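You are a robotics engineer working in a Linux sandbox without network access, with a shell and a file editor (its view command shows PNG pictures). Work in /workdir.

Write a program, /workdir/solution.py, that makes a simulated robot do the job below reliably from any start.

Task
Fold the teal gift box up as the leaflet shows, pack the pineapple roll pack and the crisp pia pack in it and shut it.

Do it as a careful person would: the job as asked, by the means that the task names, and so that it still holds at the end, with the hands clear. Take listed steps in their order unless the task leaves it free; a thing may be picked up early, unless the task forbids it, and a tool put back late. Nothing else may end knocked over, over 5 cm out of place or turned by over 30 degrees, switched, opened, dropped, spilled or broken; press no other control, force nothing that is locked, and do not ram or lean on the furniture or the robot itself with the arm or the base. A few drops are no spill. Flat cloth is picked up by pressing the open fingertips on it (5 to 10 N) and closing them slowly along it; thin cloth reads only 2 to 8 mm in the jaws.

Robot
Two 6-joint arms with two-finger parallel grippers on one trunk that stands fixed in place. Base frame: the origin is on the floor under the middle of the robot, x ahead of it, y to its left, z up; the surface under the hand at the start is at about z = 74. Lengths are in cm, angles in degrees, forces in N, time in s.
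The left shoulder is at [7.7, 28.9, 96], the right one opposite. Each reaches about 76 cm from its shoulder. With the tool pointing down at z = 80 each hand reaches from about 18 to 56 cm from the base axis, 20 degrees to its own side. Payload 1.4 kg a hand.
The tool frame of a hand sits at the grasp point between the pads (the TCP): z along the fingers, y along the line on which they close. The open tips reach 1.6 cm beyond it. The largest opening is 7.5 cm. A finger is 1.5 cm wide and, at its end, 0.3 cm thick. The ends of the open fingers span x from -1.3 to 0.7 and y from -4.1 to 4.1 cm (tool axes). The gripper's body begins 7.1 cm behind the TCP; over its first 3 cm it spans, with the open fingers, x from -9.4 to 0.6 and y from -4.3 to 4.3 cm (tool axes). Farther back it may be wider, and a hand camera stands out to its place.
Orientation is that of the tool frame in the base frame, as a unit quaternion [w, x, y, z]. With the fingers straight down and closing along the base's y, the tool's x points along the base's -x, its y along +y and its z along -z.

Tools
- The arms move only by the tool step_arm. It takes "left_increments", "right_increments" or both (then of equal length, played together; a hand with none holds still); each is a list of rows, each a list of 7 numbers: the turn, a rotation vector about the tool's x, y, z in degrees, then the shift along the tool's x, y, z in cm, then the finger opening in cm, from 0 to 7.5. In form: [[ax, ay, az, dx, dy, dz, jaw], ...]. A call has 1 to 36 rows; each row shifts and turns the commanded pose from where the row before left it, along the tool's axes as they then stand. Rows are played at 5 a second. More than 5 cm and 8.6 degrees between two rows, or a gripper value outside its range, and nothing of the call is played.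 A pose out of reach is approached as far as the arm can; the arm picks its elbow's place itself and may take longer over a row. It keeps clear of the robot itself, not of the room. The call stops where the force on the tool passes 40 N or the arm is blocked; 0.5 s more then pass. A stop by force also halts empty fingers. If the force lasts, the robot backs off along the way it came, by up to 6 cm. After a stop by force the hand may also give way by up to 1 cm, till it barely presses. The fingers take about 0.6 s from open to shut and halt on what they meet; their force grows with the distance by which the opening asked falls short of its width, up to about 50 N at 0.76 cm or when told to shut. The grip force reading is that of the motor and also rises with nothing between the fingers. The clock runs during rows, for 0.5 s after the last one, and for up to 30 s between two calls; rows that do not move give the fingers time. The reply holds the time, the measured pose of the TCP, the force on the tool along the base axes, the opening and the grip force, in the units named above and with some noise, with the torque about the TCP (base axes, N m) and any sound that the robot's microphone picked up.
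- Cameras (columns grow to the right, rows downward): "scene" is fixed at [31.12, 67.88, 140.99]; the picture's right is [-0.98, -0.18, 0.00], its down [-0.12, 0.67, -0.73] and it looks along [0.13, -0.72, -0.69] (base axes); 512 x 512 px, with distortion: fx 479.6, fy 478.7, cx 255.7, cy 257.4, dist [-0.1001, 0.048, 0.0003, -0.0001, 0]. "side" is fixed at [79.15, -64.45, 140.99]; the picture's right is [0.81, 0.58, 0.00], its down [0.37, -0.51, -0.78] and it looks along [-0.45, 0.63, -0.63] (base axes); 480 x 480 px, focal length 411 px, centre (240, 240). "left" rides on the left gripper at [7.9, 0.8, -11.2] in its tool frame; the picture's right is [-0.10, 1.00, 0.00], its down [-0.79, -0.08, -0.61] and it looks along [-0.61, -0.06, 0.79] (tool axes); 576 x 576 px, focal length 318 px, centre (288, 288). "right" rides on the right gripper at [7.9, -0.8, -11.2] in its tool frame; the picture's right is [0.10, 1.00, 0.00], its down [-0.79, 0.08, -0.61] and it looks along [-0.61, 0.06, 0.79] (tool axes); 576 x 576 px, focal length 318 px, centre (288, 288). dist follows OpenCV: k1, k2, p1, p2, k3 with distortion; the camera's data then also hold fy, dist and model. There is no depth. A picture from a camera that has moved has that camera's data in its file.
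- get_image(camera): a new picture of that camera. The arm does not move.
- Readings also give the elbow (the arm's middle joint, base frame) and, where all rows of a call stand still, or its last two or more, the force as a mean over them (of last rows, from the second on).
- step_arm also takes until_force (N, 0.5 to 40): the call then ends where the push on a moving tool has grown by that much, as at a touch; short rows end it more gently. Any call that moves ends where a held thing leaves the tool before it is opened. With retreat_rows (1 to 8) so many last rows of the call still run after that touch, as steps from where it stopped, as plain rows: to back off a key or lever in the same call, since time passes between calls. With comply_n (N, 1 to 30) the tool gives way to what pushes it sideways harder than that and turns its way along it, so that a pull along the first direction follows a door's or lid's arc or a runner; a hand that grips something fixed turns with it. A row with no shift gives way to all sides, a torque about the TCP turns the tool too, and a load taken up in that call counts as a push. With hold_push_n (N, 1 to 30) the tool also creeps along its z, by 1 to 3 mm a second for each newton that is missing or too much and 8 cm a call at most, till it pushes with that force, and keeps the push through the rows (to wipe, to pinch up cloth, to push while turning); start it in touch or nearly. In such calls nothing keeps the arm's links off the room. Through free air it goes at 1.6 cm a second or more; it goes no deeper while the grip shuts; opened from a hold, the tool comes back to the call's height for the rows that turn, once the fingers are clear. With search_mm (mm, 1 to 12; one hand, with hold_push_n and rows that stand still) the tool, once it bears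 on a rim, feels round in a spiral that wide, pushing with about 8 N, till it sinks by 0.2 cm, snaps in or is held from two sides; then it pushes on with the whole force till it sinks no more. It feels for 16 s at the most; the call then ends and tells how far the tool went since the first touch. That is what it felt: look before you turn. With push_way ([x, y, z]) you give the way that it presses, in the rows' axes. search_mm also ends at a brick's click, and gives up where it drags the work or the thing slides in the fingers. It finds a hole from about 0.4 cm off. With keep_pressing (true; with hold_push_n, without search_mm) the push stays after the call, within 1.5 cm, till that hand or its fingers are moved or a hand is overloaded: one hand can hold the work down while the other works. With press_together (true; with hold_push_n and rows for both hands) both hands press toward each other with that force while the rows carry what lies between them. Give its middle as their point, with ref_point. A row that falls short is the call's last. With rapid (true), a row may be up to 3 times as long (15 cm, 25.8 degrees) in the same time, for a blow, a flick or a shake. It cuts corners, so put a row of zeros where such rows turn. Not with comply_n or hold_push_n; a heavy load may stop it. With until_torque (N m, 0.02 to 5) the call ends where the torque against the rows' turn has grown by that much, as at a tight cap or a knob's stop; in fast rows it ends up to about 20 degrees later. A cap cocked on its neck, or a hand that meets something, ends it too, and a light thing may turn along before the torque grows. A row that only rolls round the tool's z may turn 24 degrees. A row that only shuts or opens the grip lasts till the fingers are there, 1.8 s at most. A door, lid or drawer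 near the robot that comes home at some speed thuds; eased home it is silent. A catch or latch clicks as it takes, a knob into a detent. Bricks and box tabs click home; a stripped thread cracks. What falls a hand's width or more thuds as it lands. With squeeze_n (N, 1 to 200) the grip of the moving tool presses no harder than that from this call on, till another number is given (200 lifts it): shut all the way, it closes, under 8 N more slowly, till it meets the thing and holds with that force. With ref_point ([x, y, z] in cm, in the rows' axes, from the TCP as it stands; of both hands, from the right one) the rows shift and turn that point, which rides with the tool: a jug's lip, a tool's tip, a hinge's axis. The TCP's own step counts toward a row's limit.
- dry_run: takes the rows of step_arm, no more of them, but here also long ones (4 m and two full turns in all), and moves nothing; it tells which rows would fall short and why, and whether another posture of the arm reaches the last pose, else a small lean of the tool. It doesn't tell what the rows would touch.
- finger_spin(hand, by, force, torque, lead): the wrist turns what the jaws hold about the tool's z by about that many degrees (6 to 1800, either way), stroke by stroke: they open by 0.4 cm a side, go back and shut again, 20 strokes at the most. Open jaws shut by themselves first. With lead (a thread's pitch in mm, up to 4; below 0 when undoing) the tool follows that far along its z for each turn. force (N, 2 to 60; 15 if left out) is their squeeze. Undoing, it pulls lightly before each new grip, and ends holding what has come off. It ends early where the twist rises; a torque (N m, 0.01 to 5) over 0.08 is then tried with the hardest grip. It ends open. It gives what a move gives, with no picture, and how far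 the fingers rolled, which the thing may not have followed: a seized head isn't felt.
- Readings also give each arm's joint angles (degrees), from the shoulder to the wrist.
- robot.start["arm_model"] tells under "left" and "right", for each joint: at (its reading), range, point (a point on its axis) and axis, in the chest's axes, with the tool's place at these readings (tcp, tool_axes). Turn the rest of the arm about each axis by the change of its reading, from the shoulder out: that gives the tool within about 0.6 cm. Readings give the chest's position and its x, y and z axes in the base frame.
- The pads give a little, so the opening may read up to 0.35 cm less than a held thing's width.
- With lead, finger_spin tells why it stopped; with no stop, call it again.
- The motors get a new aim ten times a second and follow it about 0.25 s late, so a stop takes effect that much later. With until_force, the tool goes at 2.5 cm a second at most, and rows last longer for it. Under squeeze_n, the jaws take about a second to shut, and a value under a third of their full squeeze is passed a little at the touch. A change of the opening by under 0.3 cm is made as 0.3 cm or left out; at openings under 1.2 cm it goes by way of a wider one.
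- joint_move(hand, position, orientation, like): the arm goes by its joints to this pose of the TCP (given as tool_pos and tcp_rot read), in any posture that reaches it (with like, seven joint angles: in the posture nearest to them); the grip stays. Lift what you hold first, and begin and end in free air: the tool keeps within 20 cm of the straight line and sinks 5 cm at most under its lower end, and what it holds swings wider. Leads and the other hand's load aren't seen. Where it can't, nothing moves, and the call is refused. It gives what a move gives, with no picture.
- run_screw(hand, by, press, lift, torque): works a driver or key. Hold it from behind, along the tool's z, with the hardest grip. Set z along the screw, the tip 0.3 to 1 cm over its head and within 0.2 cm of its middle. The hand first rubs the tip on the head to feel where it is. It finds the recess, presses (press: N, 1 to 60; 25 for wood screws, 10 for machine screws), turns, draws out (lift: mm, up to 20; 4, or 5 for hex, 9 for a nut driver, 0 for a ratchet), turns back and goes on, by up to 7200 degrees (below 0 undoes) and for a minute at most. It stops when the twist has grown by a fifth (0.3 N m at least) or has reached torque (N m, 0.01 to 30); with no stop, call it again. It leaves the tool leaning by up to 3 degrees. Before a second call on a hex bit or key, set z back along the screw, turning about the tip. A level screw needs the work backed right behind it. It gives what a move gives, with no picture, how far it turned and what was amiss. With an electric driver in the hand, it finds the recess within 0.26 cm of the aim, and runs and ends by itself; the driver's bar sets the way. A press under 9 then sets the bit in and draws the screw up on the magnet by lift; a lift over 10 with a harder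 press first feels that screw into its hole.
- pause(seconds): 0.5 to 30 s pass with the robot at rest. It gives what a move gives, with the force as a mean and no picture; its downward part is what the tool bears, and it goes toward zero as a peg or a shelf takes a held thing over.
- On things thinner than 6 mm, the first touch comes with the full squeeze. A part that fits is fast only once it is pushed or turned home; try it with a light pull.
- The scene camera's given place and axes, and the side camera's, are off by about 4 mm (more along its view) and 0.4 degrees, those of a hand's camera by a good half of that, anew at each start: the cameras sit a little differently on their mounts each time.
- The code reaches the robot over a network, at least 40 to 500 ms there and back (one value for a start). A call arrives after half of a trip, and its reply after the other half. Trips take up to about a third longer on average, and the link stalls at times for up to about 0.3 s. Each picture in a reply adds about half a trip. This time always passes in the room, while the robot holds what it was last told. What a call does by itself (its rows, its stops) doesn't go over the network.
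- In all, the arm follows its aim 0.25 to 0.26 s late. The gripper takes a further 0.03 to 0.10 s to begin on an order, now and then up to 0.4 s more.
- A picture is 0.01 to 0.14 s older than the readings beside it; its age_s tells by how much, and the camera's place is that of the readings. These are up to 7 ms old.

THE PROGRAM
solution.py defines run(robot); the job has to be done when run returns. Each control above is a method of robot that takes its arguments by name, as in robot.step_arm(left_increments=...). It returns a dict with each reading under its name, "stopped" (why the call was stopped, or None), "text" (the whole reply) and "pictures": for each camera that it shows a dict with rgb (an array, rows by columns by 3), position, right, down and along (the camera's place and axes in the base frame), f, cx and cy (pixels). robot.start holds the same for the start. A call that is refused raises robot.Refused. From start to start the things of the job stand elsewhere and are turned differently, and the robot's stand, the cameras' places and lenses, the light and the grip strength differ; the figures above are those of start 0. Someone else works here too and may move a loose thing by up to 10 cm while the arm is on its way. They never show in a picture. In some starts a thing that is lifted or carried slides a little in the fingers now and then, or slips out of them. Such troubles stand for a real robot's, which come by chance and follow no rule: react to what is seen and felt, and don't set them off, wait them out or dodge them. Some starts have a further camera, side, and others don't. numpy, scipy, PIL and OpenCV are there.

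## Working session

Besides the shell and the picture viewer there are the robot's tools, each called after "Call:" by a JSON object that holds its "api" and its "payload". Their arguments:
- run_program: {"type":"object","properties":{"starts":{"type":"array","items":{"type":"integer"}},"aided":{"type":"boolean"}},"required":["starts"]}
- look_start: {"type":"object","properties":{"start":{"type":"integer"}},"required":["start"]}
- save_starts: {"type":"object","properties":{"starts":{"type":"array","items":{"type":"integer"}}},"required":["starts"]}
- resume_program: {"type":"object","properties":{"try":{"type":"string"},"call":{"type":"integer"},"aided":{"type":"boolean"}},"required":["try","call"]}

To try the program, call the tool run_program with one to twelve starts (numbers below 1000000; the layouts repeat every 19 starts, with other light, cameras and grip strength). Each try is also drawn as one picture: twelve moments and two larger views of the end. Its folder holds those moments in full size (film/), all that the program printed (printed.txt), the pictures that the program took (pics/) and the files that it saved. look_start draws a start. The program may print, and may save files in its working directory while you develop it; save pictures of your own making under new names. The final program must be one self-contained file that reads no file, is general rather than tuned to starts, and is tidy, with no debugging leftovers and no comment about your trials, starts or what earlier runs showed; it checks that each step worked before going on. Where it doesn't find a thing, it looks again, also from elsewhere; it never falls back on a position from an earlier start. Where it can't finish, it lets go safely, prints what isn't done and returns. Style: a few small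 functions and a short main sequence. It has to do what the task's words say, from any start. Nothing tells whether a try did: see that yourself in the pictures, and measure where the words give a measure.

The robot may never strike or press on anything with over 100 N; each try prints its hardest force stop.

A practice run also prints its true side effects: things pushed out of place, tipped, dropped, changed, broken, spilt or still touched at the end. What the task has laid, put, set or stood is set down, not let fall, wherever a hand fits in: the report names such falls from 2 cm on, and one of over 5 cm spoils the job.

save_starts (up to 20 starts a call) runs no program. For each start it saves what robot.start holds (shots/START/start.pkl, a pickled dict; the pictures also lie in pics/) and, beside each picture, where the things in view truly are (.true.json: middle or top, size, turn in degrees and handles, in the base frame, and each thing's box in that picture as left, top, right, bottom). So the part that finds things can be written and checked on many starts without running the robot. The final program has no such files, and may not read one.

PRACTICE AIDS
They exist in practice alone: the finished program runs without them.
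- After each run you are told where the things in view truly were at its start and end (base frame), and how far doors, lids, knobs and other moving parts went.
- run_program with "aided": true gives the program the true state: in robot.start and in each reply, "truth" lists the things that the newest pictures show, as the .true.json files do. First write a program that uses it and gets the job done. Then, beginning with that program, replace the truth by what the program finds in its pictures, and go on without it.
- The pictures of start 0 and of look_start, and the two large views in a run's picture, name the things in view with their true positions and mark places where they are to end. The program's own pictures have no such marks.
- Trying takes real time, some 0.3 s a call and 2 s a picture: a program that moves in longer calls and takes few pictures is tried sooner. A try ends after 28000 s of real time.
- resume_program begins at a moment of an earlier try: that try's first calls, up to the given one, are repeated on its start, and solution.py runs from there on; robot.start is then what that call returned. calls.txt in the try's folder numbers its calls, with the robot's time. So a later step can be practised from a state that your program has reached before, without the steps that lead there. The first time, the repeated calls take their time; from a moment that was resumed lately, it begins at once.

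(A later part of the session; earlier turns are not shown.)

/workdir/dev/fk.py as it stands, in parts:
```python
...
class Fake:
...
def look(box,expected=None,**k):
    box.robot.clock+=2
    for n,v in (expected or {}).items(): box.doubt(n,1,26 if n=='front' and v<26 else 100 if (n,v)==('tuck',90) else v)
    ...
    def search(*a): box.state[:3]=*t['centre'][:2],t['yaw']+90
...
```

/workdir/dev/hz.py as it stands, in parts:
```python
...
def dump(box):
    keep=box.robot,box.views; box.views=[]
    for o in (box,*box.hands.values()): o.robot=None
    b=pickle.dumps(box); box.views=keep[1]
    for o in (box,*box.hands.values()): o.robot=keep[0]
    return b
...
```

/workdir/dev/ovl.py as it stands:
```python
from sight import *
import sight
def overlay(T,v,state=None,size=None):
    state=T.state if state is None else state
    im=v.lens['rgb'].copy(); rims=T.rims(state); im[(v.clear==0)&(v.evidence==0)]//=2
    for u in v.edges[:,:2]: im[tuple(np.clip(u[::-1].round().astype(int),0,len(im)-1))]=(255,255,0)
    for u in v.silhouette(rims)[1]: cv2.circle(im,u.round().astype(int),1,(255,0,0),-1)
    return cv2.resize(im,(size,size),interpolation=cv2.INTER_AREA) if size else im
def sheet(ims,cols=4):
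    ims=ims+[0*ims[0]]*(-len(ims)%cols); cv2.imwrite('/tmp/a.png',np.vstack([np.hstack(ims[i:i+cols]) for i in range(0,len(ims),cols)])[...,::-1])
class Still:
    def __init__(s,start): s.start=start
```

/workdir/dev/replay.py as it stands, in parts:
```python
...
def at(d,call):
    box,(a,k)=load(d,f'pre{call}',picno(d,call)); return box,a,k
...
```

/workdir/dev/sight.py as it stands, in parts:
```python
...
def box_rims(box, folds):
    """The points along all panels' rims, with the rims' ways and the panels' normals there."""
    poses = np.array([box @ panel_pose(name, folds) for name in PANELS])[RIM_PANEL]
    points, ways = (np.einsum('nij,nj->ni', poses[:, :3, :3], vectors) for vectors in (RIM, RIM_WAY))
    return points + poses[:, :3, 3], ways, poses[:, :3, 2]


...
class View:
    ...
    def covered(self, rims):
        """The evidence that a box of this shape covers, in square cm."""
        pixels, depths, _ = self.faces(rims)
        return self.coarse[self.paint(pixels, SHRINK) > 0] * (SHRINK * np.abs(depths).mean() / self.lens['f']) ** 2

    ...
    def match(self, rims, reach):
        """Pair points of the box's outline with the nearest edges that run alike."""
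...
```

View /tmp/a.png

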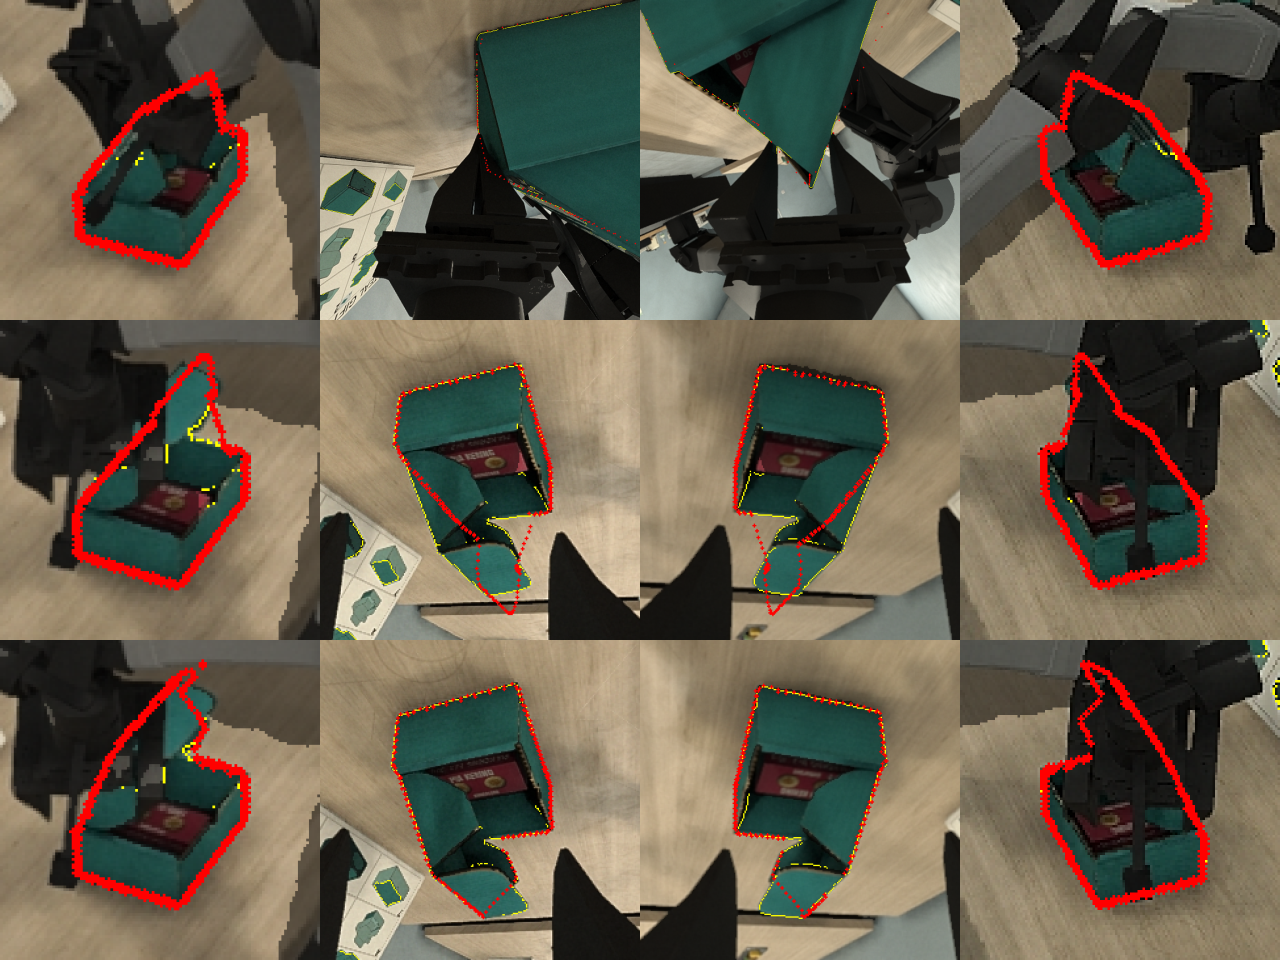

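```bash
cd /workdir && cat > /tmp/k.py <<'E'
import sys,re,glob,itertools; sys.path.insert(0,'/workdir/dev')
from replay import *
def cov(box,views,**f):
    rims=box_rims(box.pose,{**box.folds,**f}); return sum(v.covered(rims).sum() for v in views)
def one(x):
    d,c,kind,l,t=x
    try:
        box,a,k=at(d,c); box.look(*a,**k)
    except Exception as e: return
    if kind=='guide_tuck':
        o=[]
        for V in box.views,[v for v in box.views if v.camera=='left']:
            o.append(round(float(max(cov(box,V,tuck=a) for a in range(40,76,5))-max(cov(box,V,tuck=a) for a in range(95,131,5))),1))
        return kind,d,c,l,t,*o
    best=max(itertools.product(range(0,97,6),range(0,109,12)),key=lambda p:cov(box,box.views,lid=p[0],tuck=p[1]))
    return kind,d,c,l,t,*best,round(box['lid']),round(box['tuck'])
X=[]
for f in sorted(glob.glob('/workdir/runs/1[123][0-9]_*/log.txt')):
    for l in open(f):
        m=re.match(r'#(\d+) \S*?(guide_tuck|catch_tuck|close_box|shut_lid):\d+ ',l)
        if m:
            v=[re.search(n+r'=(-?\d+)\??(?:/(-?\d+))?',l) for n in(' lid',' tk')]; X.append((f.split('/')[-2],int(m[1]),m[2],*[int(q[2] or q[1]) if q else 0 for q in v]))
from multiprocessing import Pool
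R=[r for r in Pool(2).map(one,X) if r]; pickle.dump(R,open('/tmp/R.pkl','wb'))
G=[r for r in R if r[0]=='guide_tuck']
print('slipped (lid,all,left)',[(r[3],r[5],r[6]) for r in G if r[4]<80])
print('held',len([r for r in G if r[4]>=90]),sorted([(r[5],r[6],r[3]) for r in G if r[4]>=90])[-8:],sorted([(r[6],r[3]) for r in G if r[4]>=90])[-8:])
O=[r for r in R if r[0]!='guide_tuck']; print(len(O))
for r in O:
    if abs(r[3]-r[5])>8 or abs(r[4]-r[6])>19: print(*r)
E
time dev/py /tmp/k.py | cut -c1-900
```

```text
slipped (lid,all,left) [(33, 4.2, -0.3), (7, 15.8, 6.7), (9, 13.2, 6.9), (12, 1.4, 2.5), (12, -1.3, 7.4), (45, 10.8, 6.5), (64, 18.1, 0.2), (6, 6.6, 4.4), (8, 3.3, 4.1), (9, 10.8, 6.1), (8, -3.2, 3.9), (6, 0.7, 4.2), (10, -1.2, 2.8), (9, 22.9, 6.8), (43, 30.4, -0.1), (60, 15.0, -1.3), (14, 12.4, 8.9), (51, 11.7, 1.1), (67, 17.2, -0.8), (9, 18.8, 8.6), (43, 16.4, 0.6), (61, 24.5, 0.0), (39, 17.7, 1.9), (62, 43.8, 7.6), (70, 7.6, 4.1), (18, -0.4, 5.3), (50, 12.6, -1.6), (66, -4.5, -2.2), (34, 5.0, -0.2), (44, 30.8, 5.6), (59, 0.7, 2.1)]
held 106 [(-4.7, -2.0, 33), (-4.4, -3.4, 43), (-4.3, -0.4, 41), (-3.5, -1.7, 66), (-3.3, -1.7, 15), (-2.3, -1.9, 64), (-2.3, -1.5, 67), (-1.3, -0.6, 61)] [(-1.0, 55), (-0.9, 18), (-0.6, 61), (-0.5, 14), (-0.4, 41), (-0.4, 51), (-0.3, 12), (-0.2, 12)]
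120
shut_lid 111_start10 664 91 88 96 108 108 76
shut_lid 111_start12 670 91 88 96 108 107 76
shut_lid 111_start18 661 91 88 96 108 108 73
close_box 111_start4 641 0 53 0 108 -33 117
close_box 111_start4 657 1 53 6 108 -33 117
shut_lid 123_start20 638 91 88 96 108 109 78
close_box 123_start21 710 29 49 36 24 31 29
close_box 123_start24 678 25 49 30 24 25 38
shut_lid 123_start26 669 91 88 96 108 99 83
close_box 123_start32 678 29 46 36 12 32 46
shut_lid 123_start33 666 91 88 96 108 109 78
shut_lid 125_start24 706 91 88 96 108 107 74
shut_lid 126_start30 785 91 88 96 108 107 84
shut_lid 134_start36 662 91 88 96 108 100 84
shut_lid 134_start37 691 91 88 96 108 107 93
shut_lid 134_start45 661 91 88 96 108 109 76
real	1m42.201s
user	3m17.345s
sys	0m1.645s
```

```bash
cd /workdir; wc -l dev/core.py dev/model.py dev/sight.py dev/job.py; cat dev/job.py
```

```text
  278 dev/core.py
   41 dev/model.py
  368 dev/sight.py
  707 dev/job.py
 1394 total
from sight import *

PACKS = {'yellow': 'pineapple roll pack', 'red': 'crisp pia pack'}
SURVEY = [((-70, 15, -30), (38, 22, 9)), ((-50, 50, -45), (32, 12, 9)), ((-10, 55, -15), (40, 14, 11)),
          ((10, -10, -15), (40, 14, 17)), ((-80, 0, 0), (46, 22, 17)), ((-80, 50, 45), (42, 20, 13))]

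EAR_WAYS = {  # x, y, z, heading, pitch, lean
    'back': [(9.7, 12.4, 3.3, -90, 60, 20), (6.3, 12.3, 3.3, -90, 60, 18), (4, 11.5, 3.1, -88, 58, 13), (2.5, 10, 2.8, -77, 53, 9),
             (2.2, 8.2, 2.7, -65, 50, 5), (2.5, 6.4, 2.5, -55, 50, 5), (3.4, 5.2, 2.2, -45, 50, 5)],
    'front': [(-9, 12.2, 1.3, -90, 48, 22), (-5.6, 12.2, 1.3, -90, 48, 22), (-4, 11.6, 1.8, -90, 48, 18), (-2.9, 10.2, 2.6, -90, 50, 10),
              (-2.6, 8.3, 2.9, -90, 50, 3), (-3, 6.4, 2.7, -90, 50, 0), (-4, 5.1, 2.3, -90, 50, 0)]}
SIDE_RISE = [  # y, z, lean, opening, inward force, upward force
    (17.2, 3.3, 45, 0, .8, .5), (15.8, 5.6, 45, 0, .6, .6), (13.8, 7.5, 42, 3.5, .7, .5), (11.4, 8.8, 42, 6, .8, .2),
    (8.6, 9.3, 42, 6.5, 1, -.2), (6.25, 9.05, 42, 6.5, 1.2, -.8)]
SIDE_CATCH = [(10.6, 12, 45, 7.5, 0, 0), (10.2, 8.3, 45, 7.5, 0, 0), (7.2, 8.5, 45, 7.5, .5, .5), (5.6, 9.3, 44, 7.3, 1.2, .3)]
SIDE_ROLL = [(5.1, 8.3, 38, 6, 1.1, -1.6), (4.25, 7.1, 28, 5.6, .4, -2), (3.8, 5.4, 18, 5.3, -.3, -2.2), (4.15, 3.35, 8, 4.65, 0, -2),
             (4.85, 2.15, 3, 3.9, 0, -1.5), (5.7, 1.6, 0, 3, 0, -1)]
LATCHED = {'outer': 89.6, 'top': 81, 'inner': 98.5, 'front ear': 90, 'back ear': 90}
SPRUNG = {'outer': 51, 'top': 40, 'inner': 70}
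WING_WAY = [  # x, y, heading, lean
    (8.6, 11.1, -90, 0), (5.6, 11.1, -90, 0), (3.7, 10.6, -85, 5), (2.6, 9.3, -75, 5),
    (2.4, 7.4, -65, 5), (2.7, 5.6, -55, 5), (3.3, 4.7, -50, 5), (4.15, 4.1, -45, 5)]


def sided(hand, point, heading, pitch, lean=0, aside=0.):
    """A pose that is given for the left hand, mirrored for the right."""
    return hand_at(np.multiply(point, (1, hand.sign, 1)), attitude(hand.sign * heading, pitch, hand.sign * lean), hand.sign * aside)


def pinch(hand, x, y, slant, off=0.):
    """The tool pose, on the flat blank, that takes a panel by its faces from the hand's side and the blank's end."""
    end, out, cosine, sine = np.sign(x) * EX, hand.sign * EY, np.cos(np.radians(slant)), np.sin(np.radians(slant))
    along, across = -cosine * end - sine * out, cosine * out - sine * end
    return hand_at((x, hand.sign * y, CARD / 2 + off), np.c_[across, np.cross(along, across), along])


def crease(length, angle):
    """The moment in N cm that bends a crease of this length to an angle."""
    return .022 * length * min(angle, .37 * angle + 8.2)


def easiest(hand, options, poses):
    """The first option whose poses the arm reaches with ease, or else the one that it reaches best."""
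    return max(options, key=lambda option: min(5, *map(hand.leeway, poses(option))))


def rest_pose(hand):
    return sided(hand, (34, 25, TABLE + 23), -65, 35)


def withdraw(*hands):
    play({hand: hand.plan(moved(hand.goal, z=max(TABLE + 15 - hand.goal[2, 3], 0)), rest_pose(hand), jaw=[hand.jaw, OPEN], step=4, rest=3)
          for hand in hands}, squeeze_n=200)
    for hand in hands:
        if hand.astray:
            hand.realign()


def clamp(hand, panel, squeeze):
    hand.grip(0, squeeze)
    if not .08 < hand.width < 1:
        raise Trouble(f'the {panel} is not between the fingers')


def back_off(hand):
    """Let go where the hand stands and leave along the fingers."""
    hand.rebase()
    here = hand.goal
    for pose in here, moved(here @ frame(origin=-4 * EZ), z=2):
        with suppress(Trouble):
            hand.move(pose, jaw=min(hand.width + 1.5, OPEN), rest=3)
    with suppress(Trouble):
        withdraw(hand)


def insist(box, task, done, action, *hands, tries=4):
    """Repeat an action of these hands until the pictures show that it has worked."""
    for _ in range(tries):
        if done():
            return
        try:
            action(box, *hands)
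        except Trouble as trouble:
            print(f'Trouble while trying to {task}: {trouble}')
            for hand in hands:
                back_off(hand)
            box.look({name: max(angle, -5) for name, angle in box.folds.items() if abs(angle) > 8}, loose=1.5)
    if not done():
        raise Trouble(f'could not {task}')


def survey(box, *hands):
    """Find the blank, and learn from pictures of it where the hands and cameras truly are."""
    first = [box.view(camera, picture) for camera, picture in box.robot.start['pictures'].items()]
    play({hand: hand.plan(rest_pose(hand), jaw=OPEN, step=4, rest=3) for hand in hands})
    box.photograph()
    for side in box.hands:
        box.mounts[side] = finger_mount([view for view in first + box.views if view.camera == side], box.given_mounts[side])
    box.state[:3] = 38, 0, 0
    box.search(first + box.views, 25, 180)
    box.look(loose=1.5, creep=0, reaches=(40, 25, 16, 10, 6, 4, 3))
    if not box.fits():
        raise Trouble('the blank is not to be seen')
    middle = np.clip(apply(box.pose, 5 * EX)[1], -9, 9)
    for angles, point in SURVEY:
        play({hand: hand.plan(moved(sided(hand, point, *angles), y=middle, z=TABLE), step=4, rest=5) for hand in hands})
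        box.look(loose=0, creep=0, reaches=(25, 16, 10, 6, 4, 3), cameras=box.hands)
        box.calibrate_hands()
    box.calibrate_hands(final=True)
    withdraw(*hands)


def seek_pack(box, colour):
    """Where a pack lies on the table. If it does not show, the hands look for it on their sides."""
    for point in None, (36, 32, 18), (48, 28, 18), (28, 42, 18):
        if point:
            play({hand: hand.plan(moved(sided(hand, point, 0, 15), z=TABLE), step=4, rest=3) for hand in box.hands.values()})
        box.photograph()
        pack = find_pack(box.views, colour)
        if pack is not None:
            return pack
    raise Trouble(f'the {PACKS[colour]} is not to be seen')


def pack_grip(pack, height, pitch=31, lean=0):
    return pack @ hand_at((np.interp(pitch, (-20, 0), (1.5, -1.4)), 0, height), attitude(0, pitch, lean))


def holds_pack(hand):
    return hand.squeeze > .4 and hand.width > 3.8


def grip_gently(hand, colour):
    """The soft pack takes the lightest squeeze. The brittle one is held by width, as a squeeze overshoots on it."""
    for width in 5.1, 5:
        hand.grip(5.8, rest=2)
        if colour == 'yellow':
            hand.grip(0, 1.3)
        else:  # the fingers go by whole millimetres, and would go on if they then stood wider than asked
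            hand.grip(hand.width - round(hand.width - width, 1) + .038, rest=2)
        if holds_pack(hand):
            return True
    return False


def take_pack(box, hand, colour, pack, leans):
    """Grip a pack across its width, at the first pitch and lean that the arm reaches. Gives the tool's pose on the pack."""
    for _ in range(4):
        grips = [(end, lean) for lean in leans for end in (pack, pack @ frame(turn(EZ, 180)))]
        pack, lean = easiest(hand, grips, lambda grip: [pack_grip(grip[0], z, *grip[1]) for z in (.5, 9)])
        hand.move(moved(hand.goal, z=max(TABLE + 10 - hand.goal[2, 3], 0)), pack_grip(pack, 10, *lean), pack_grip(pack, 4, *lean), jaw=OPEN, squeeze=200)
        hand.settle(.2, 2)
        box.photograph([hand.side])
        seen = fit_pack(box.views, colour, pack)
        if seen is not None and gap(seen, pack)[0] < 2 and gap(seen, pack)[1] < 15:
            hand.move(pack_grip(seen, 3.5, *lean), pack_grip(seen, .5, *lean), step=1.5)
            hand.settle(.3, 1)
            if grip_gently(hand, colour):
                return hand_at(apply(np.linalg.inv(seen), hand.tip()) * (1, 0, 1), attitude(0, *lean))
            hand.grip(OPEN)
        hand.move(pack_grip(pack, 12, *lean))
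        pack = seek_pack(box, colour)
    raise Trouble(f'cannot grip the {PACKS[colour]}')


def park_packs(box, left, right):
    """Lay the packs to either side, out of the way of the folding."""
    packs = {colour: seek_pack(box, colour) for colour in PACKS}
    for hand, colour in zip((right, left), sorted(packs, key=lambda colour: packs[colour][1, 3])):
        spot = place(38, 40 * hand.sign, 0)

        def parked():
            packs[colour] = seek_pack(box, colour)
            return gap(packs[colour], spot)[0] < 2.5 and abs(packs[colour][1, 0]) < .4

        def park(box, hand):
            grasp = take_pack(box, hand, colour, packs[colour], [(pitch, lean) for lean in (0, 12, -12) for pitch in (31, 15, 42, 0, -10, -20)])
            hand.move(moved(hand.goal, z=1.4), moved(spot @ grasp, z=1.4))
            hand.move(moved(spot @ grasp, z=-.1), step=.5, push=-EZ)
            hand.grip(OPEN)
            withdraw(hand)

        insist(box, f'lay the {PACKS[colour]} aside', parked, park, hand)


def shift_blank(box, *hands):
    """Draw the flat blank square before the robot, with the fingertips as pegs in the notches behind the back ears."""
    def peg(hand, pose, y, z):
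        point = apply(pose, (12.3 + .4 * (y - 9), hand.sign * y, z))
        ahead, aside, _ = point - hand.pivots[0]
        return hand_at(point, attitude(np.degrees(np.arctan2(aside, ahead)), np.interp(np.hypot(ahead, aside), (38, 60), (22, 46))))

    def skim(hand, pose, y):
        """A fingertip that is pushed ahead would dig in, so it goes a little higher."""
        way = (peg(hand, pose, y, 0) - hand.goal)[:2, 3]
        ahead = way @ hand.goal[:2, 2] / np.linalg.norm(way) / np.linalg.norm(hand.goal[:2, 2])
        return hand.plan(peg(hand, pose, y, lift[hand] + .35 * max(ahead, 0)), step=.7)

    play({hand: hand.plan(peg(hand, box.pose, 11, 8), jaw=0, rest=3) for hand in hands})
    box.look()
    start, lift = box.pose, dict.fromkeys(hands, -.2)
    goal = place(np.clip(min(apply(start, [(12.2, 8.7, 0), (12.2, -8.7, 0)])[:, 0]) - 12.7, 28.5, 35), 0, 0)
    play({hand: hand.plan(peg(hand, start, 11, 6), peg(hand, start, 11, 1.2))
          + hand.plan(peg(hand, start, 11, -.5), step=.4, rest=3) for hand in hands})
    for hand in hands:
        hand.level(TABLE)
    length = max(gap(peg(hand, start, 8.7, 0), peg(hand, goal, 8.7, 0))[0] for hand in hands)
    for stop in [(start, 9.9)] + [(blend(start, goal, share), 8.7) for share in np.linspace(0, 1 + .5 / length, int(length / 1.5) + 2)]:
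        play({hand: skim(hand, *stop) for hand in hands})
        for hand in hands:
            lift[hand] = max(lift[hand] + .8 * (TABLE + .12 - hand.tip()[2]) + .2 * max(hand.lag() - 1.2, 0), -.6)
    play({hand: hand.plan(peg(hand, goal, 9.5, .8), peg(hand, goal, 10.5, 8), rest=3) for hand in hands})
    withdraw(*hands)
    box.look(dict(x=goal[0, 3], y=0, yaw=0))


def pry(box, hand, flap, edge, out, heading, pitch, top, least):
    """Lift a flat flap to a height: one finger stands behind its crease while the other draws its edge up."""
    side, foot = np.sign(turn(EZ, heading) @ EY @ out), np.array([*edge, CARD]) + out * (.7 - OPEN)
    pitch = easiest(hand, pitch + np.arange(0, 16, 5),
                    lambda pitch: [box.pose @ hand_at(foot, attitude(heading, pitch, side * lift), -side * 3.4) for lift in (-6, top)])

    def at(z, lift, width=OPEN):
        return box.pose @ hand_at(foot + z * EZ, attitude(heading, pitch, side * lift), -side * width / 2)

    def lever(box, hand):
        hand.move(at(7, -1.5), jaw=OPEN, squeeze=200, rest=3)
        box.look()
        hand.move(at(5, -1.5), at(1.2, -1.5))
        hand.settle()
        hand.move(at(.1, -1.5), at(0, -1.5), push=[-3 * EZ, -25 * EZ], step=.5)
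        hand.move(at(0, 1.5, 6.8), push=-25 * EZ, jaw=0, swing=.5, squeeze=4)
        hand.move(at(0, top, 6.7), push=-25 * EZ, swing=3, squeeze=8)
        hand.move(at(.2, top, 6.6), at(2, top), at(8, top / 2), jaw=OPEN, squeeze=200, rest=3)
        box.look({flap: max(box[flap], 14)})

    insist(box, f'lift the {flap} flap', lambda: box.height(flap) > least, lever, hand, tries=6)
    withdraw(hand)


def pry_front(box):
    hand = box.hands['left' if box['yaw'] > 4 else 'right']
    pry(box, hand, 'front', (-11.85, 3.5 * hand.sign), -EX, -90 * hand.sign, 15, 38, 1.7)


def set_up(box, left, right):
    """Bring the blank within reach. If its front may then overhang the table, that is lifted first."""
    box.look(creep=0)
    if box['x'] > 37:
        pry_front(box)
    insist(box, 'slide the blank into place', lambda: 27.5 < box['x'] < 36.3 and abs(box['y']) < 2.5 and abs(box['yaw']) < 7,
           shift_blank, left, right, tries=6)


def lift_back(box, hand, helper):
    """Slip a finger under the raised wing and lift the lid, and the back wall with it, while the helper holds the base."""
    def at(wall, y, x=15.75, z=-.1, lid=0):
        return box.pose @ hand_at(apply(panel_pose('lid', {'back': wall, 'lid': lid}), (x, y, z)), attitude(0, max(10 - wall / 5, 0), -55))

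    def hold(z):
        return box.pose @ hand_at((-1.8, -4, z), attitude(80, 30))

    helper.move(hold(7), hold(1.3), jaw=6)
    helper.settle(.4, 1)
    helper.move(hold(.4), hold(.2), push=[-3 * EZ, -13 * EZ], step=.5, rest=3)
    box.look()
    hand.move(at(0, 13.2, 16.25, 7.3), at(0, 13.2, 16.25, 1.3), jaw=0)
    hand.move(at(0, 13, 16.25, .4), step=.5)
    hand.settle()
    hand.move(at(0, 11, 16.25, .4), at(0, 9.8, 16.25, 1.15), at(0, 8.5, 15.95, .85), at(0, 7.2, z=.45), push=-2 * EY, step=.5)
    walls = 8, 15, 22, 32, 42, 55, 68, 80, 92
    forces = [turn(EY, -wall) @ EZ * (crease(16, wall) + 9 * np.cos(np.radians(wall))) / 9.9 - 2 * EY for wall in walls]
    hand.move(*[at(wall, 6.8, lid=wall / 7) for wall in walls], push=forces, step=1)
    hand.settle(.6, 1)
    hand.move(at(75, 6.8), at(55, 7), at(38, 7.3), at(36, 10, z=-.85), at(36, 14, z=-.85))
    helper.move(hold(.6), hold(7))
    withdraw(hand, helper)
    box.look({'back': 40, 'left wing': 20})


def lid_grip(hand, pose, wall, y=5.5, off=0., slant=63):
    return pose @ panel_pose('lid', {'back': wall}) @ pinch(hand, 17.2, y, slant, off)


def carry(box, hand, x, within=(1.3, 5)):
    """Slide the box by its lid until it stands square at this distance before the robot."""
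    def at(pose, wall, *where):
        return hand_at(apply(lid_grip(hand, pose, wall, *where), TIP), lid_grip(hand, pose, max(wall, 60), slant=58 if x > 40 else 66)[:3, :3])

    def slide(box, hand):
        wall = box['back'] + .45 * box['lid']
        lift = .09 * max(60 - wall, 0)
        hand.move(at(box.pose, wall, 13.5, 1), jaw=6.5, squeeze=200)
        hand.move(at(box.pose, wall, 5.5, 1), at(box.pose, wall, 5.5, lift), step=1.5)
        hand.settle(.3, 1)
        clamp(hand, 'lid', 40)
        hand.move(at(goal, 88 if x > 40 else wall, 5.5, lift), step=1)
        hand.settle(.2, 2)
        hand.grip(6.5)
        hand.move(at(goal, wall + 3), at(goal, wall + 3, 13.5), step=1.5)
        withdraw(hand)
        box.look({'x': x, 'y': 0, 'yaw': 0, 'back': wall, 'left wing': 12, 'lid': 2})

    goal = place(x, 0, 0)
    insist(box, 'move the box into reach', lambda: np.less(gap(box.pose, goal), within).all(), slide, hand)
< truncated lines 312-360 >
...5), z=5))
    withdraw(hand)
    box.look({wall: leave})


def raise_walls(box, left, right):
    insist(box, 'stand the back wall up', lambda: box['back'] > 70,
           lambda box, hand: twist_wall(box, hand, 'back', pinch(hand, 9.35, 11.2, 58), 18, 76, 82), right)
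    carry(box, left, 42.7)
    insist(box, 'stand the front wall up', lambda: box['front'] > 62,
           lambda box, hand: twist_wall(box, hand, 'front', pinch(hand, -9.45, 11.8, 61), 15, 85, 70), right)


def lean_lid(box, hand, wall):
    hand.move(moved(lid_grip(hand, box.pose, wall), z=-.1), push=-5 * EZ, step=.5)
    hand.settle(.35, 1)
    box.look({'back': wall})


def hold_lid(box, hand, wall):
    """Pinch the standing lid and press the box to the table with it."""
    now = max(box['back'], 74)
    hand.move(lid_grip(hand, box.pose, now, 14, .5), jaw=6, squeeze=200)
    hand.move(lid_grip(hand, box.pose, now, 5.5, .3), lid_grip(hand, box.pose, now), step=1.5)
    hand.settle(.3, 1)
    clamp(hand, 'lid', 50)
    lean_lid(box, hand, wall)


def let_slip(box, hand):
    """Open a pinch and leave to the side."""
    hand.move(hand.goal, rest=2)
    hand.grip(4.5)
    hand.move(moved(hand.goal, *8.5 * hand.sign * box.pose[:3, 1] + EZ))
    withdraw(hand)


def sweep_ear(box, hand, wall):
    """Push an ear in and far over with the fingertips, so that it stays in."""
    way = [box.pose @ sided(hand, stop[:3], *stop[3:]) for stop in EAR_WAYS[wall]]
    inward = -EX if wall == 'back' else EX
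    forces = [crease(5.5, angle) / 4.3 * turn(EZ, -angle * hand.sign * inward[0]) @ inward for angle in (0, 10, 35, 60, 90, 120, 150)]
    hand.move(moved(way[0], y=4 * hand.sign, z=5), way[0], jaw=0, squeeze=200)
    hand.settle(.3, 1)
    hand.move(*way[:5], push=forces[:5], step=1)
    hand.settle(.4, 1)
    hand.move(*way[5:], push=forces[5:], step=1)
    hand.settle(.2, 2)
    box.robot.pause(seconds=2)
    hand.move(*way[5:2:-1], box.pose @ sided(hand, (-1.5 * inward[0], 12, 9), -80, 45), step=1, rest=3)
    box.look({f'{hand.side} {wall} ear': 80, wall: box[wall]})


def nudge_front(box, hand):
    """Push the front wall upright again."""
    def at(x, z):
        return box.pose @ sided(hand, (x, 5, z), -90, 35, 12)

    hand.move(at(-10.5, 10), at(-10, 4), jaw=0)
    hand.move(at(-6.6, 4), step=1, push=EX)
    hand.settle(.3, 1)
    hand.move(at(-8.5, 4.2), at(-9, 10), step=.8, rest=3)
    box.look({'front': 86})


def fold_ears(box, left, right):
    def open_ears():
        return [wall for wall in EAR_WAYS if box[f'{hand.side} {wall} ear'] < 62]

    def sweep(box, hand, helper):
        carry(box, left, 42.5, (2.2, 6))
        hold_lid(box, helper, 81)
        for wall in open_ears():
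            sweep_ear(box, hand, wall)
        withdraw(hand)
        let_slip(box, helper)
        box.look()
        for wall in EAR_WAYS:
            box.measure(f'{hand.side} {wall} ear')

    for hand, helper in (right, left), (left, right):
        insist(box, f'fold the {hand.side} ears in', lambda: not open_ears(), sweep, hand, helper, tries=3)


def of_side(hand, folds):
    return {f'{hand.side} {part}': angle for part, angle in folds.items()}


def side_pose(box, hand, y, z, lean, jaw=0, *_):
    """The pose across a side of the box, with the inner fingertip at this place."""
    deep = np.interp(z, (1.5, 4.6), (1, 0)) * (y < 9)
    return box.pose @ sided(hand, (-2.1 + .8 * deep, y, z), 0, np.interp(y, (14, 19.5), (36 - 5 * deep, 20)), -lean, -jaw / 2)


def press_tabs(box, hand, squeeze, lean):
    """Pinch a rolled side at its foot and shear it, so that its tabs go down into their slots."""
    hand.move(side_pose(box, hand, 7.8, 1.6, 0), jaw=0, squeeze=squeeze, rest=8)
    if not .4 < hand.width < 2:
        raise Trouble('the side is not between the fingers')
    hand.move(side_pose(box, hand, 8, 1.5, -lean), push=-8 * EZ, swing=2.5, rest=5)
    hand.move(side_pose(box, hand, 8, 1.7, 2 - lean), rest=2)
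    hand.move(hand.goal, side_pose(box, hand, 7.7, 1.8, 0), jaw=3, swing=4)


def roll_side(box, hand, helper):
    """Sweep a side up, or catch it if it has sprung back, roll it over the ears between the fingers, and latch it."""
    def at(*stop):
        return side_pose(box, hand, *stop)

    def follow(way, step):
        hand.move(*[at(*stop) for stop in way], jaw=[stop[3] for stop in way], push=[(0, -hand.sign * stop[4], stop[5]) for stop in way], step=step)
        if hand.lag() > 2:
            raise Trouble('the side has jammed')

    hold_lid(box, helper, 88 if box.fixed else 81)
    if not box.fixed:
        nudge_front(box, hand)
        insist(box, 'push the front wall upright', lambda: box['front'] > 83, nudge_front, hand, tries=2)
    if box[hand.side + ' top'] + box[hand.side + ' inner'] < 65:
        hand.move(moved(at(22.3, 9, 45), x=-3), at(22.3, 5, 45), at(22.3, .9, 45), jaw=0, squeeze=200)
        hand.settle(.2, 2)
        hand.move(at(21.5, .45, 45), at(20.3, .45, 45), at(19.6, 1.1, 45), at(18.6, 1.8, 45), step=.5)
        follow(SIDE_RISE, 1)
        box.look(of_side(hand, {'outer': 88, 'top': 10, 'inner': 32}))
    else:
        hand.move(moved(at(12, 14, 45, OPEN), x=-3), jaw=OPEN, squeeze=200)
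        follow(SIDE_CATCH, 1)
    lean_lid(box, helper, 90)
    follow(SIDE_ROLL, .7)
    hand.settle(.3, 1)
    box.look(of_side(hand, LATCHED))
    for squeeze, lean in (32, 15), (30, 20), (26, 24), (40, 26):
        if hand.clicks < 2:
            press_tabs(box, hand, squeeze, lean)
    withdraw(hand)
    let_slip(box, helper)
    box.look(of_side(hand, LATCHED if hand.clicks else SPRUNG))


def fold_sides(box, left, right):
    for hand, helper in (left, right), (right, left):
        carry(box, left, 42.5, (2.2, 6))
        hand.clicks = helper.clicks = 0
        insist(box, f'latch the {hand.side} side', lambda: hand.clicks > 1, roll_side, hand, helper, tries=3)
        box.fix(of_side(hand, LATCHED))
    box.fix({'front': 89.5, 'back': 89.6})


def put_pack(box, colour, level):
    """Set a pack down in the box, lengthwise and against the back wall, which leaves room for the tuck flap."""
    def at(x, y, z):
        return box.pose @ moved(grasp, x, hand.sign * y, z)

    pack = seek_pack(box, colour)
    hand = box.hands['left' if pack[1, 3] > box['y'] else 'right']
    grasp = take_pack(box, hand, colour, pack, [(31, 0), (24, 0)])
    if not box.holds(hand.goal):
        hand.move(moved(hand.goal, z=2), at(-2, 18, 3), at(-2, 16, 8.5), at(-2, 4, 8.5), step=2.5, rest=0)
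    hand.move(at(-.6, 0, 7.6), step=2.5)
    hand.settle(.2, 2)
    box.look()
    held = fit_pack(box.views, colour, hand.true_pose() @ np.linalg.inv(grasp), freedom=[0])
    if held is not None:
        grasp = blend(grasp, np.linalg.inv(held) @ hand.true_pose(), .6)
    elif not holds_pack(hand):
        raise Trouble(f'the {PACKS[colour]} has slipped out of the fingers')
    hand.move(at(.1, 0, 7.2), at(.1, 0, level + 1.3), step=1)
    hand.move(at(.8, 0, level + .3), at(.8, 0, level - .1), step=.4, push=[EX, EX - EZ])
    hand.settle(.4, 1)
    hand.grip(6.4)
    hand.move(at(.4, 0, 7), at(-3, 0, 11), at(-3, 16, 13))
    withdraw(hand)
    box.look()


def fill(box, left, right):
    def packed():
        pack = fit_pack(box.views, colour, moved(box.pose, z=level), least=.3)
        return pack is not None and gap(pack, moved(box.pose, z=level))[0] < 2.6

    carry(box, left, 40.4)
    box.filled = True
    for colour, level in zip(PACKS, (CARD, CARD + 1.8)):
        insist(box, f'put the {PACKS[colour]} in', packed, lambda box, *hands: put_pack(box, colour, level), left, right)


def on_tuck(box, grip, lid, tuck):
    """The pose of a grip on the tuck flap. The hand follows the flap's turn only as far as the wrist allows."""
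    def at(lid, tuck):
        return box.pose @ panel_pose('tuck', {'back': 89.6, 'lid': lid, 'tuck': tuck}) @ grip

    return hand_at(apply(at(lid, tuck), TIP), at(0, min(lid + tuck, 105))[:3, :3])


def hold_tuck(box, hand, x, y, slant, jaw):
    """Pinch the top of the lid and press the box to the table with it."""
    def at(aside, slant):
        return on_tuck(box, pinch(hand, x, y + aside, slant), box['lid'], box['tuck'])

    hand.move(moved(at(13, 50), x=-4), at(6, min(slant, 70)), jaw=jaw, squeeze=200, rest=3)
    hand.settle(.4, 1)
    hand.move(at(0, slant), step=1.5)
    hand.settle(.3, 1)
    clamp(hand, 'tuck flap', 50)
    hand.move(moved(hand.goal, z=-.1), push=-4 * EZ, rest=3)
    box.look()


def sweep_wing(box, hand, helper):
    """Push a wing in and hold it far over, so that it stays in."""
    def at(x, y, heading, lean):
        return box.pose @ sided(hand, (x, y, 11.8), heading, 57, lean)

    hold_tuck(box, helper, 25.4, 4.3, 50, jaw=5)
    way = [at(*stop) for stop in WING_WAY]
    forces = [crease(10.7, angle) / 4 * turn(EZ, hand.sign * angle) @ -EX for angle in (0, 10, 35, 60, 90, 120, 138, 155)]
    hand.move(at(3, 17, -90, 0), at(8.6, 15.5, -90, 0), way[0], jaw=0, squeeze=200)
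    hand.settle(.3, 1)
    hand.move(*way[:5], push=forces[:5], step=1)
    hand.settle(.3, 1)
    hand.move(*way[5:], push=forces[5:], step=1)
    hand.settle(.2, 2)
    box.robot.pause(seconds=15)
    hand.move(*way[6:3:-1], at(-.5, 8, -70, 5), at(-1, 15, -80, 0), step=1)
    withdraw(hand)
    let_slip(box, helper)
    box.look({hand.side + ' wing': 92})
    box.measure(hand.side + ' wing')


def fold_wings(box, left, right):
    for hand, helper in (right, left), (left, right):
        insist(box, f'fold the {hand.side} wing in', lambda: box[hand.side + ' wing'] > 83, sweep_wing, hand, helper, tries=3)


def bend_tuck(box, hand, lid):
    """Hold the lid at an angle by its tuck flap, and turn the flap until it points below level."""
    way, grip = np.linspace((box['lid'], box['tuck']), (lid, 105 - lid), 11), (26.2, 4.8, 77)
    hold_tuck(box, hand, *grip, jaw=3.4)
    hand.move(*[moved(on_tuck(box, pinch(hand, *grip), *stop), z=-.1) for stop in way[1:]], push=-2.5 * EZ, step=2, rest=3)
    hand.settle(.3, 1)
    box.robot.pause(seconds=5)


def lid_point(panel, x, lid, tuck=0, off=.1):
    return apply(panel_pose(panel, {'back': 89.6, 'lid': lid, 'tuck': tuck}), (x, 2, -off))


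def tucked(box):
    return box['lid'] > 63 and box['tuck'] > 74


def back_up(box, hand):
    """Set the fingertips against the back of the box, so that it cannot slide away."""
    def at(x, y, z):
        return box.pose @ sided(hand, (x, y, z), -87, 48, -16)

    hand.move(at(8.5, 17, 9), at(8.5, 1.2, 3.3), jaw=0, squeeze=200)
    hand.move(at(6.3, 1.2, 3.3), step=.5)
    hand.settle(.5, 1)
    box.look()


def astride(box, lid, tuck, jaw=4.4, off=.1):
    """The pose with one fingertip on the tuck flap and the other behind the lid."""
    point = lid_point('tuck', np.interp(tuck, (90, 112), (27.2, 26.9)), lid, tuck, off)
    return box.pose @ hand_at(point, attitude(-90, 52, np.interp(lid, (12, 69), (-8, 29))), -jaw / 2)


def catch_tuck(box, hand, helper):
    """Set a fingertip on the tuck flap. If that still points upward, the helper bends it for the finger. Gives both angles."""
    box.look()
    box.measure('tuck')
    lid, tuck = box['lid'], box['tuck']
    upward = lid + tuck < 88
    if upward:
        lid, tuck = 1 + lid / 3, 103 - lid / 3
        bend_tuck(box, helper, lid)
    hand.move(moved(astride(box, lid, tuck, 5.8, 2), -3, 13, 2), astride(box, lid, tuck, 5.8, 1.2), jaw=5.8, squeeze=200, step=2)
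    hand.settle(.25, 2)
    if upward:
        hand.move(astride(box, lid, tuck, 5.8, -.1), step=.4, push=(.8, 0, -3), rest=3)
        helper.move(moved(helper.goal, z=.5), jaw=1.6, rest=3)
        helper.move(helper.goal @ frame(origin=-5 * EZ), step=.7)
        withdraw(helper)
        return lid, tuck
    hand.move(astride(box, lid, tuck, 5.8), astride(box, lid + 8, tuck + 5, 5.8), step=.4, push=-EZ, rest=3)
    return lid + 8, tuck + 5


def guide_tuck(box, hand, helper):
    """Lower the lid between two fingertips: one on the lid, and one that holds the tuck flap in behind the front wall."""
    lid, tuck = catch_tuck(box, hand, helper)
    stages = [(lid + 10, 117)] + [stage for stage in ((35, 117), (54, 117), (69, 114)) if stage[0] > lid + 10]
    for number, stage in enumerate(stages):
        if stage[0] > 42 and helper.jaw:
            back_up(box, helper)
        way, jaws = np.linspace((lid, tuck), stage, 4)[1:], [hand.jaw, min(hand.jaw, 5), 4.4]
        lid, tuck = stage
        hand.move(*[astride(box, *stop, jaw) for stop, jaw in zip(way, jaws)], jaw=jaws,
                  push=[-3 * turn(EY, -.7 * angle) @ EZ for angle in way[:, 0]], step=.4, rest=3)
        hand.settle(.35, 2)
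        if number == 0:
            box.robot.pause(seconds=15)
        box.look({'lid': lid, 'tuck': tuck})
        if lid < 60:
            box.measure('tuck')
        if box['tuck'] < 80 or abs(box['lid'] - lid) > 22:
            raise Trouble('the tuck flap has slipped from the finger')


def shut_lid(box, hand, helper):
    """Lead the tuck flap in and press the lid home."""
    def at(lid, lean=-10, jaw=6., off=.1):
        return box.pose @ hand_at(lid_point('lid', 19.3, lid, off=off), attitude(-90, 52, lean), jaw / 2)

    if tucked(box):
        hand.move(at(box['lid'], -20, off=6), at(box['lid'], -20, off=1), jaw=6, squeeze=200)
    else:
        guide_tuck(box, hand, helper)
        hand.move(at(73, 20, 4.4), at(78, 7, 5.2), jaw=[4.4, 5.2], push=-3 * EZ, step=.3, swing=3, rest=3)
        box.look({'lid': 77, 'tuck': 95})
    if tucked(box):
        hand.move(at(max(box['lid'], 84), -5), at(91), jaw=6, push=[-5 * EZ, -8 * EZ], step=.4, swing=3)
        hand.settle(.2, 1)
        box.robot.pause(seconds=20)
    hand.move(moved(hand.goal, z=2), moved(hand.goal, z=7), step=1)
    helper.move(moved(helper.goal, x=2), moved(helper.goal, 2, 14 * helper.sign, 5))
    withdraw(hand, helper)
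    box.look({'lid': 88, 'tuck': 90} if tucked(box) else {'lid': 50, 'tuck': 62})


def close_box(box, left, right):
    insist(box, 'shut the lid', lambda: box['lid'] > 86, shut_lid, left, right, tries=3)


STEPS = [(survey, 'find the blank'), (park_packs, 'lay the packs aside'), (set_up, 'slide the blank into place'),
         (lift_flaps, 'lift the flaps'), (raise_walls, 'stand the front and back walls up'), (fold_ears, 'fold the ears in'),
         (fold_sides, 'roll the sides over'), (fill, 'put the packs in'), (fold_wings, 'fold the wings in'), (close_box, 'shut the box')]


def run(robot):
    left = Hand(robot, 'left')
    hands = left, left.other
    box = Box(robot, hands)
    for number, (step, _) in enumerate(STEPS):
        try:
            step(box, *hands)
        except (Trouble, robot.Refused) as trouble:
            for hand in hands:
                back_off(hand)
            print(f'Stopped: {trouble}. Not done:', ', '.join(task for _, task in STEPS[number:]))
            return
    print('The box is folded, packed and shut.')
```

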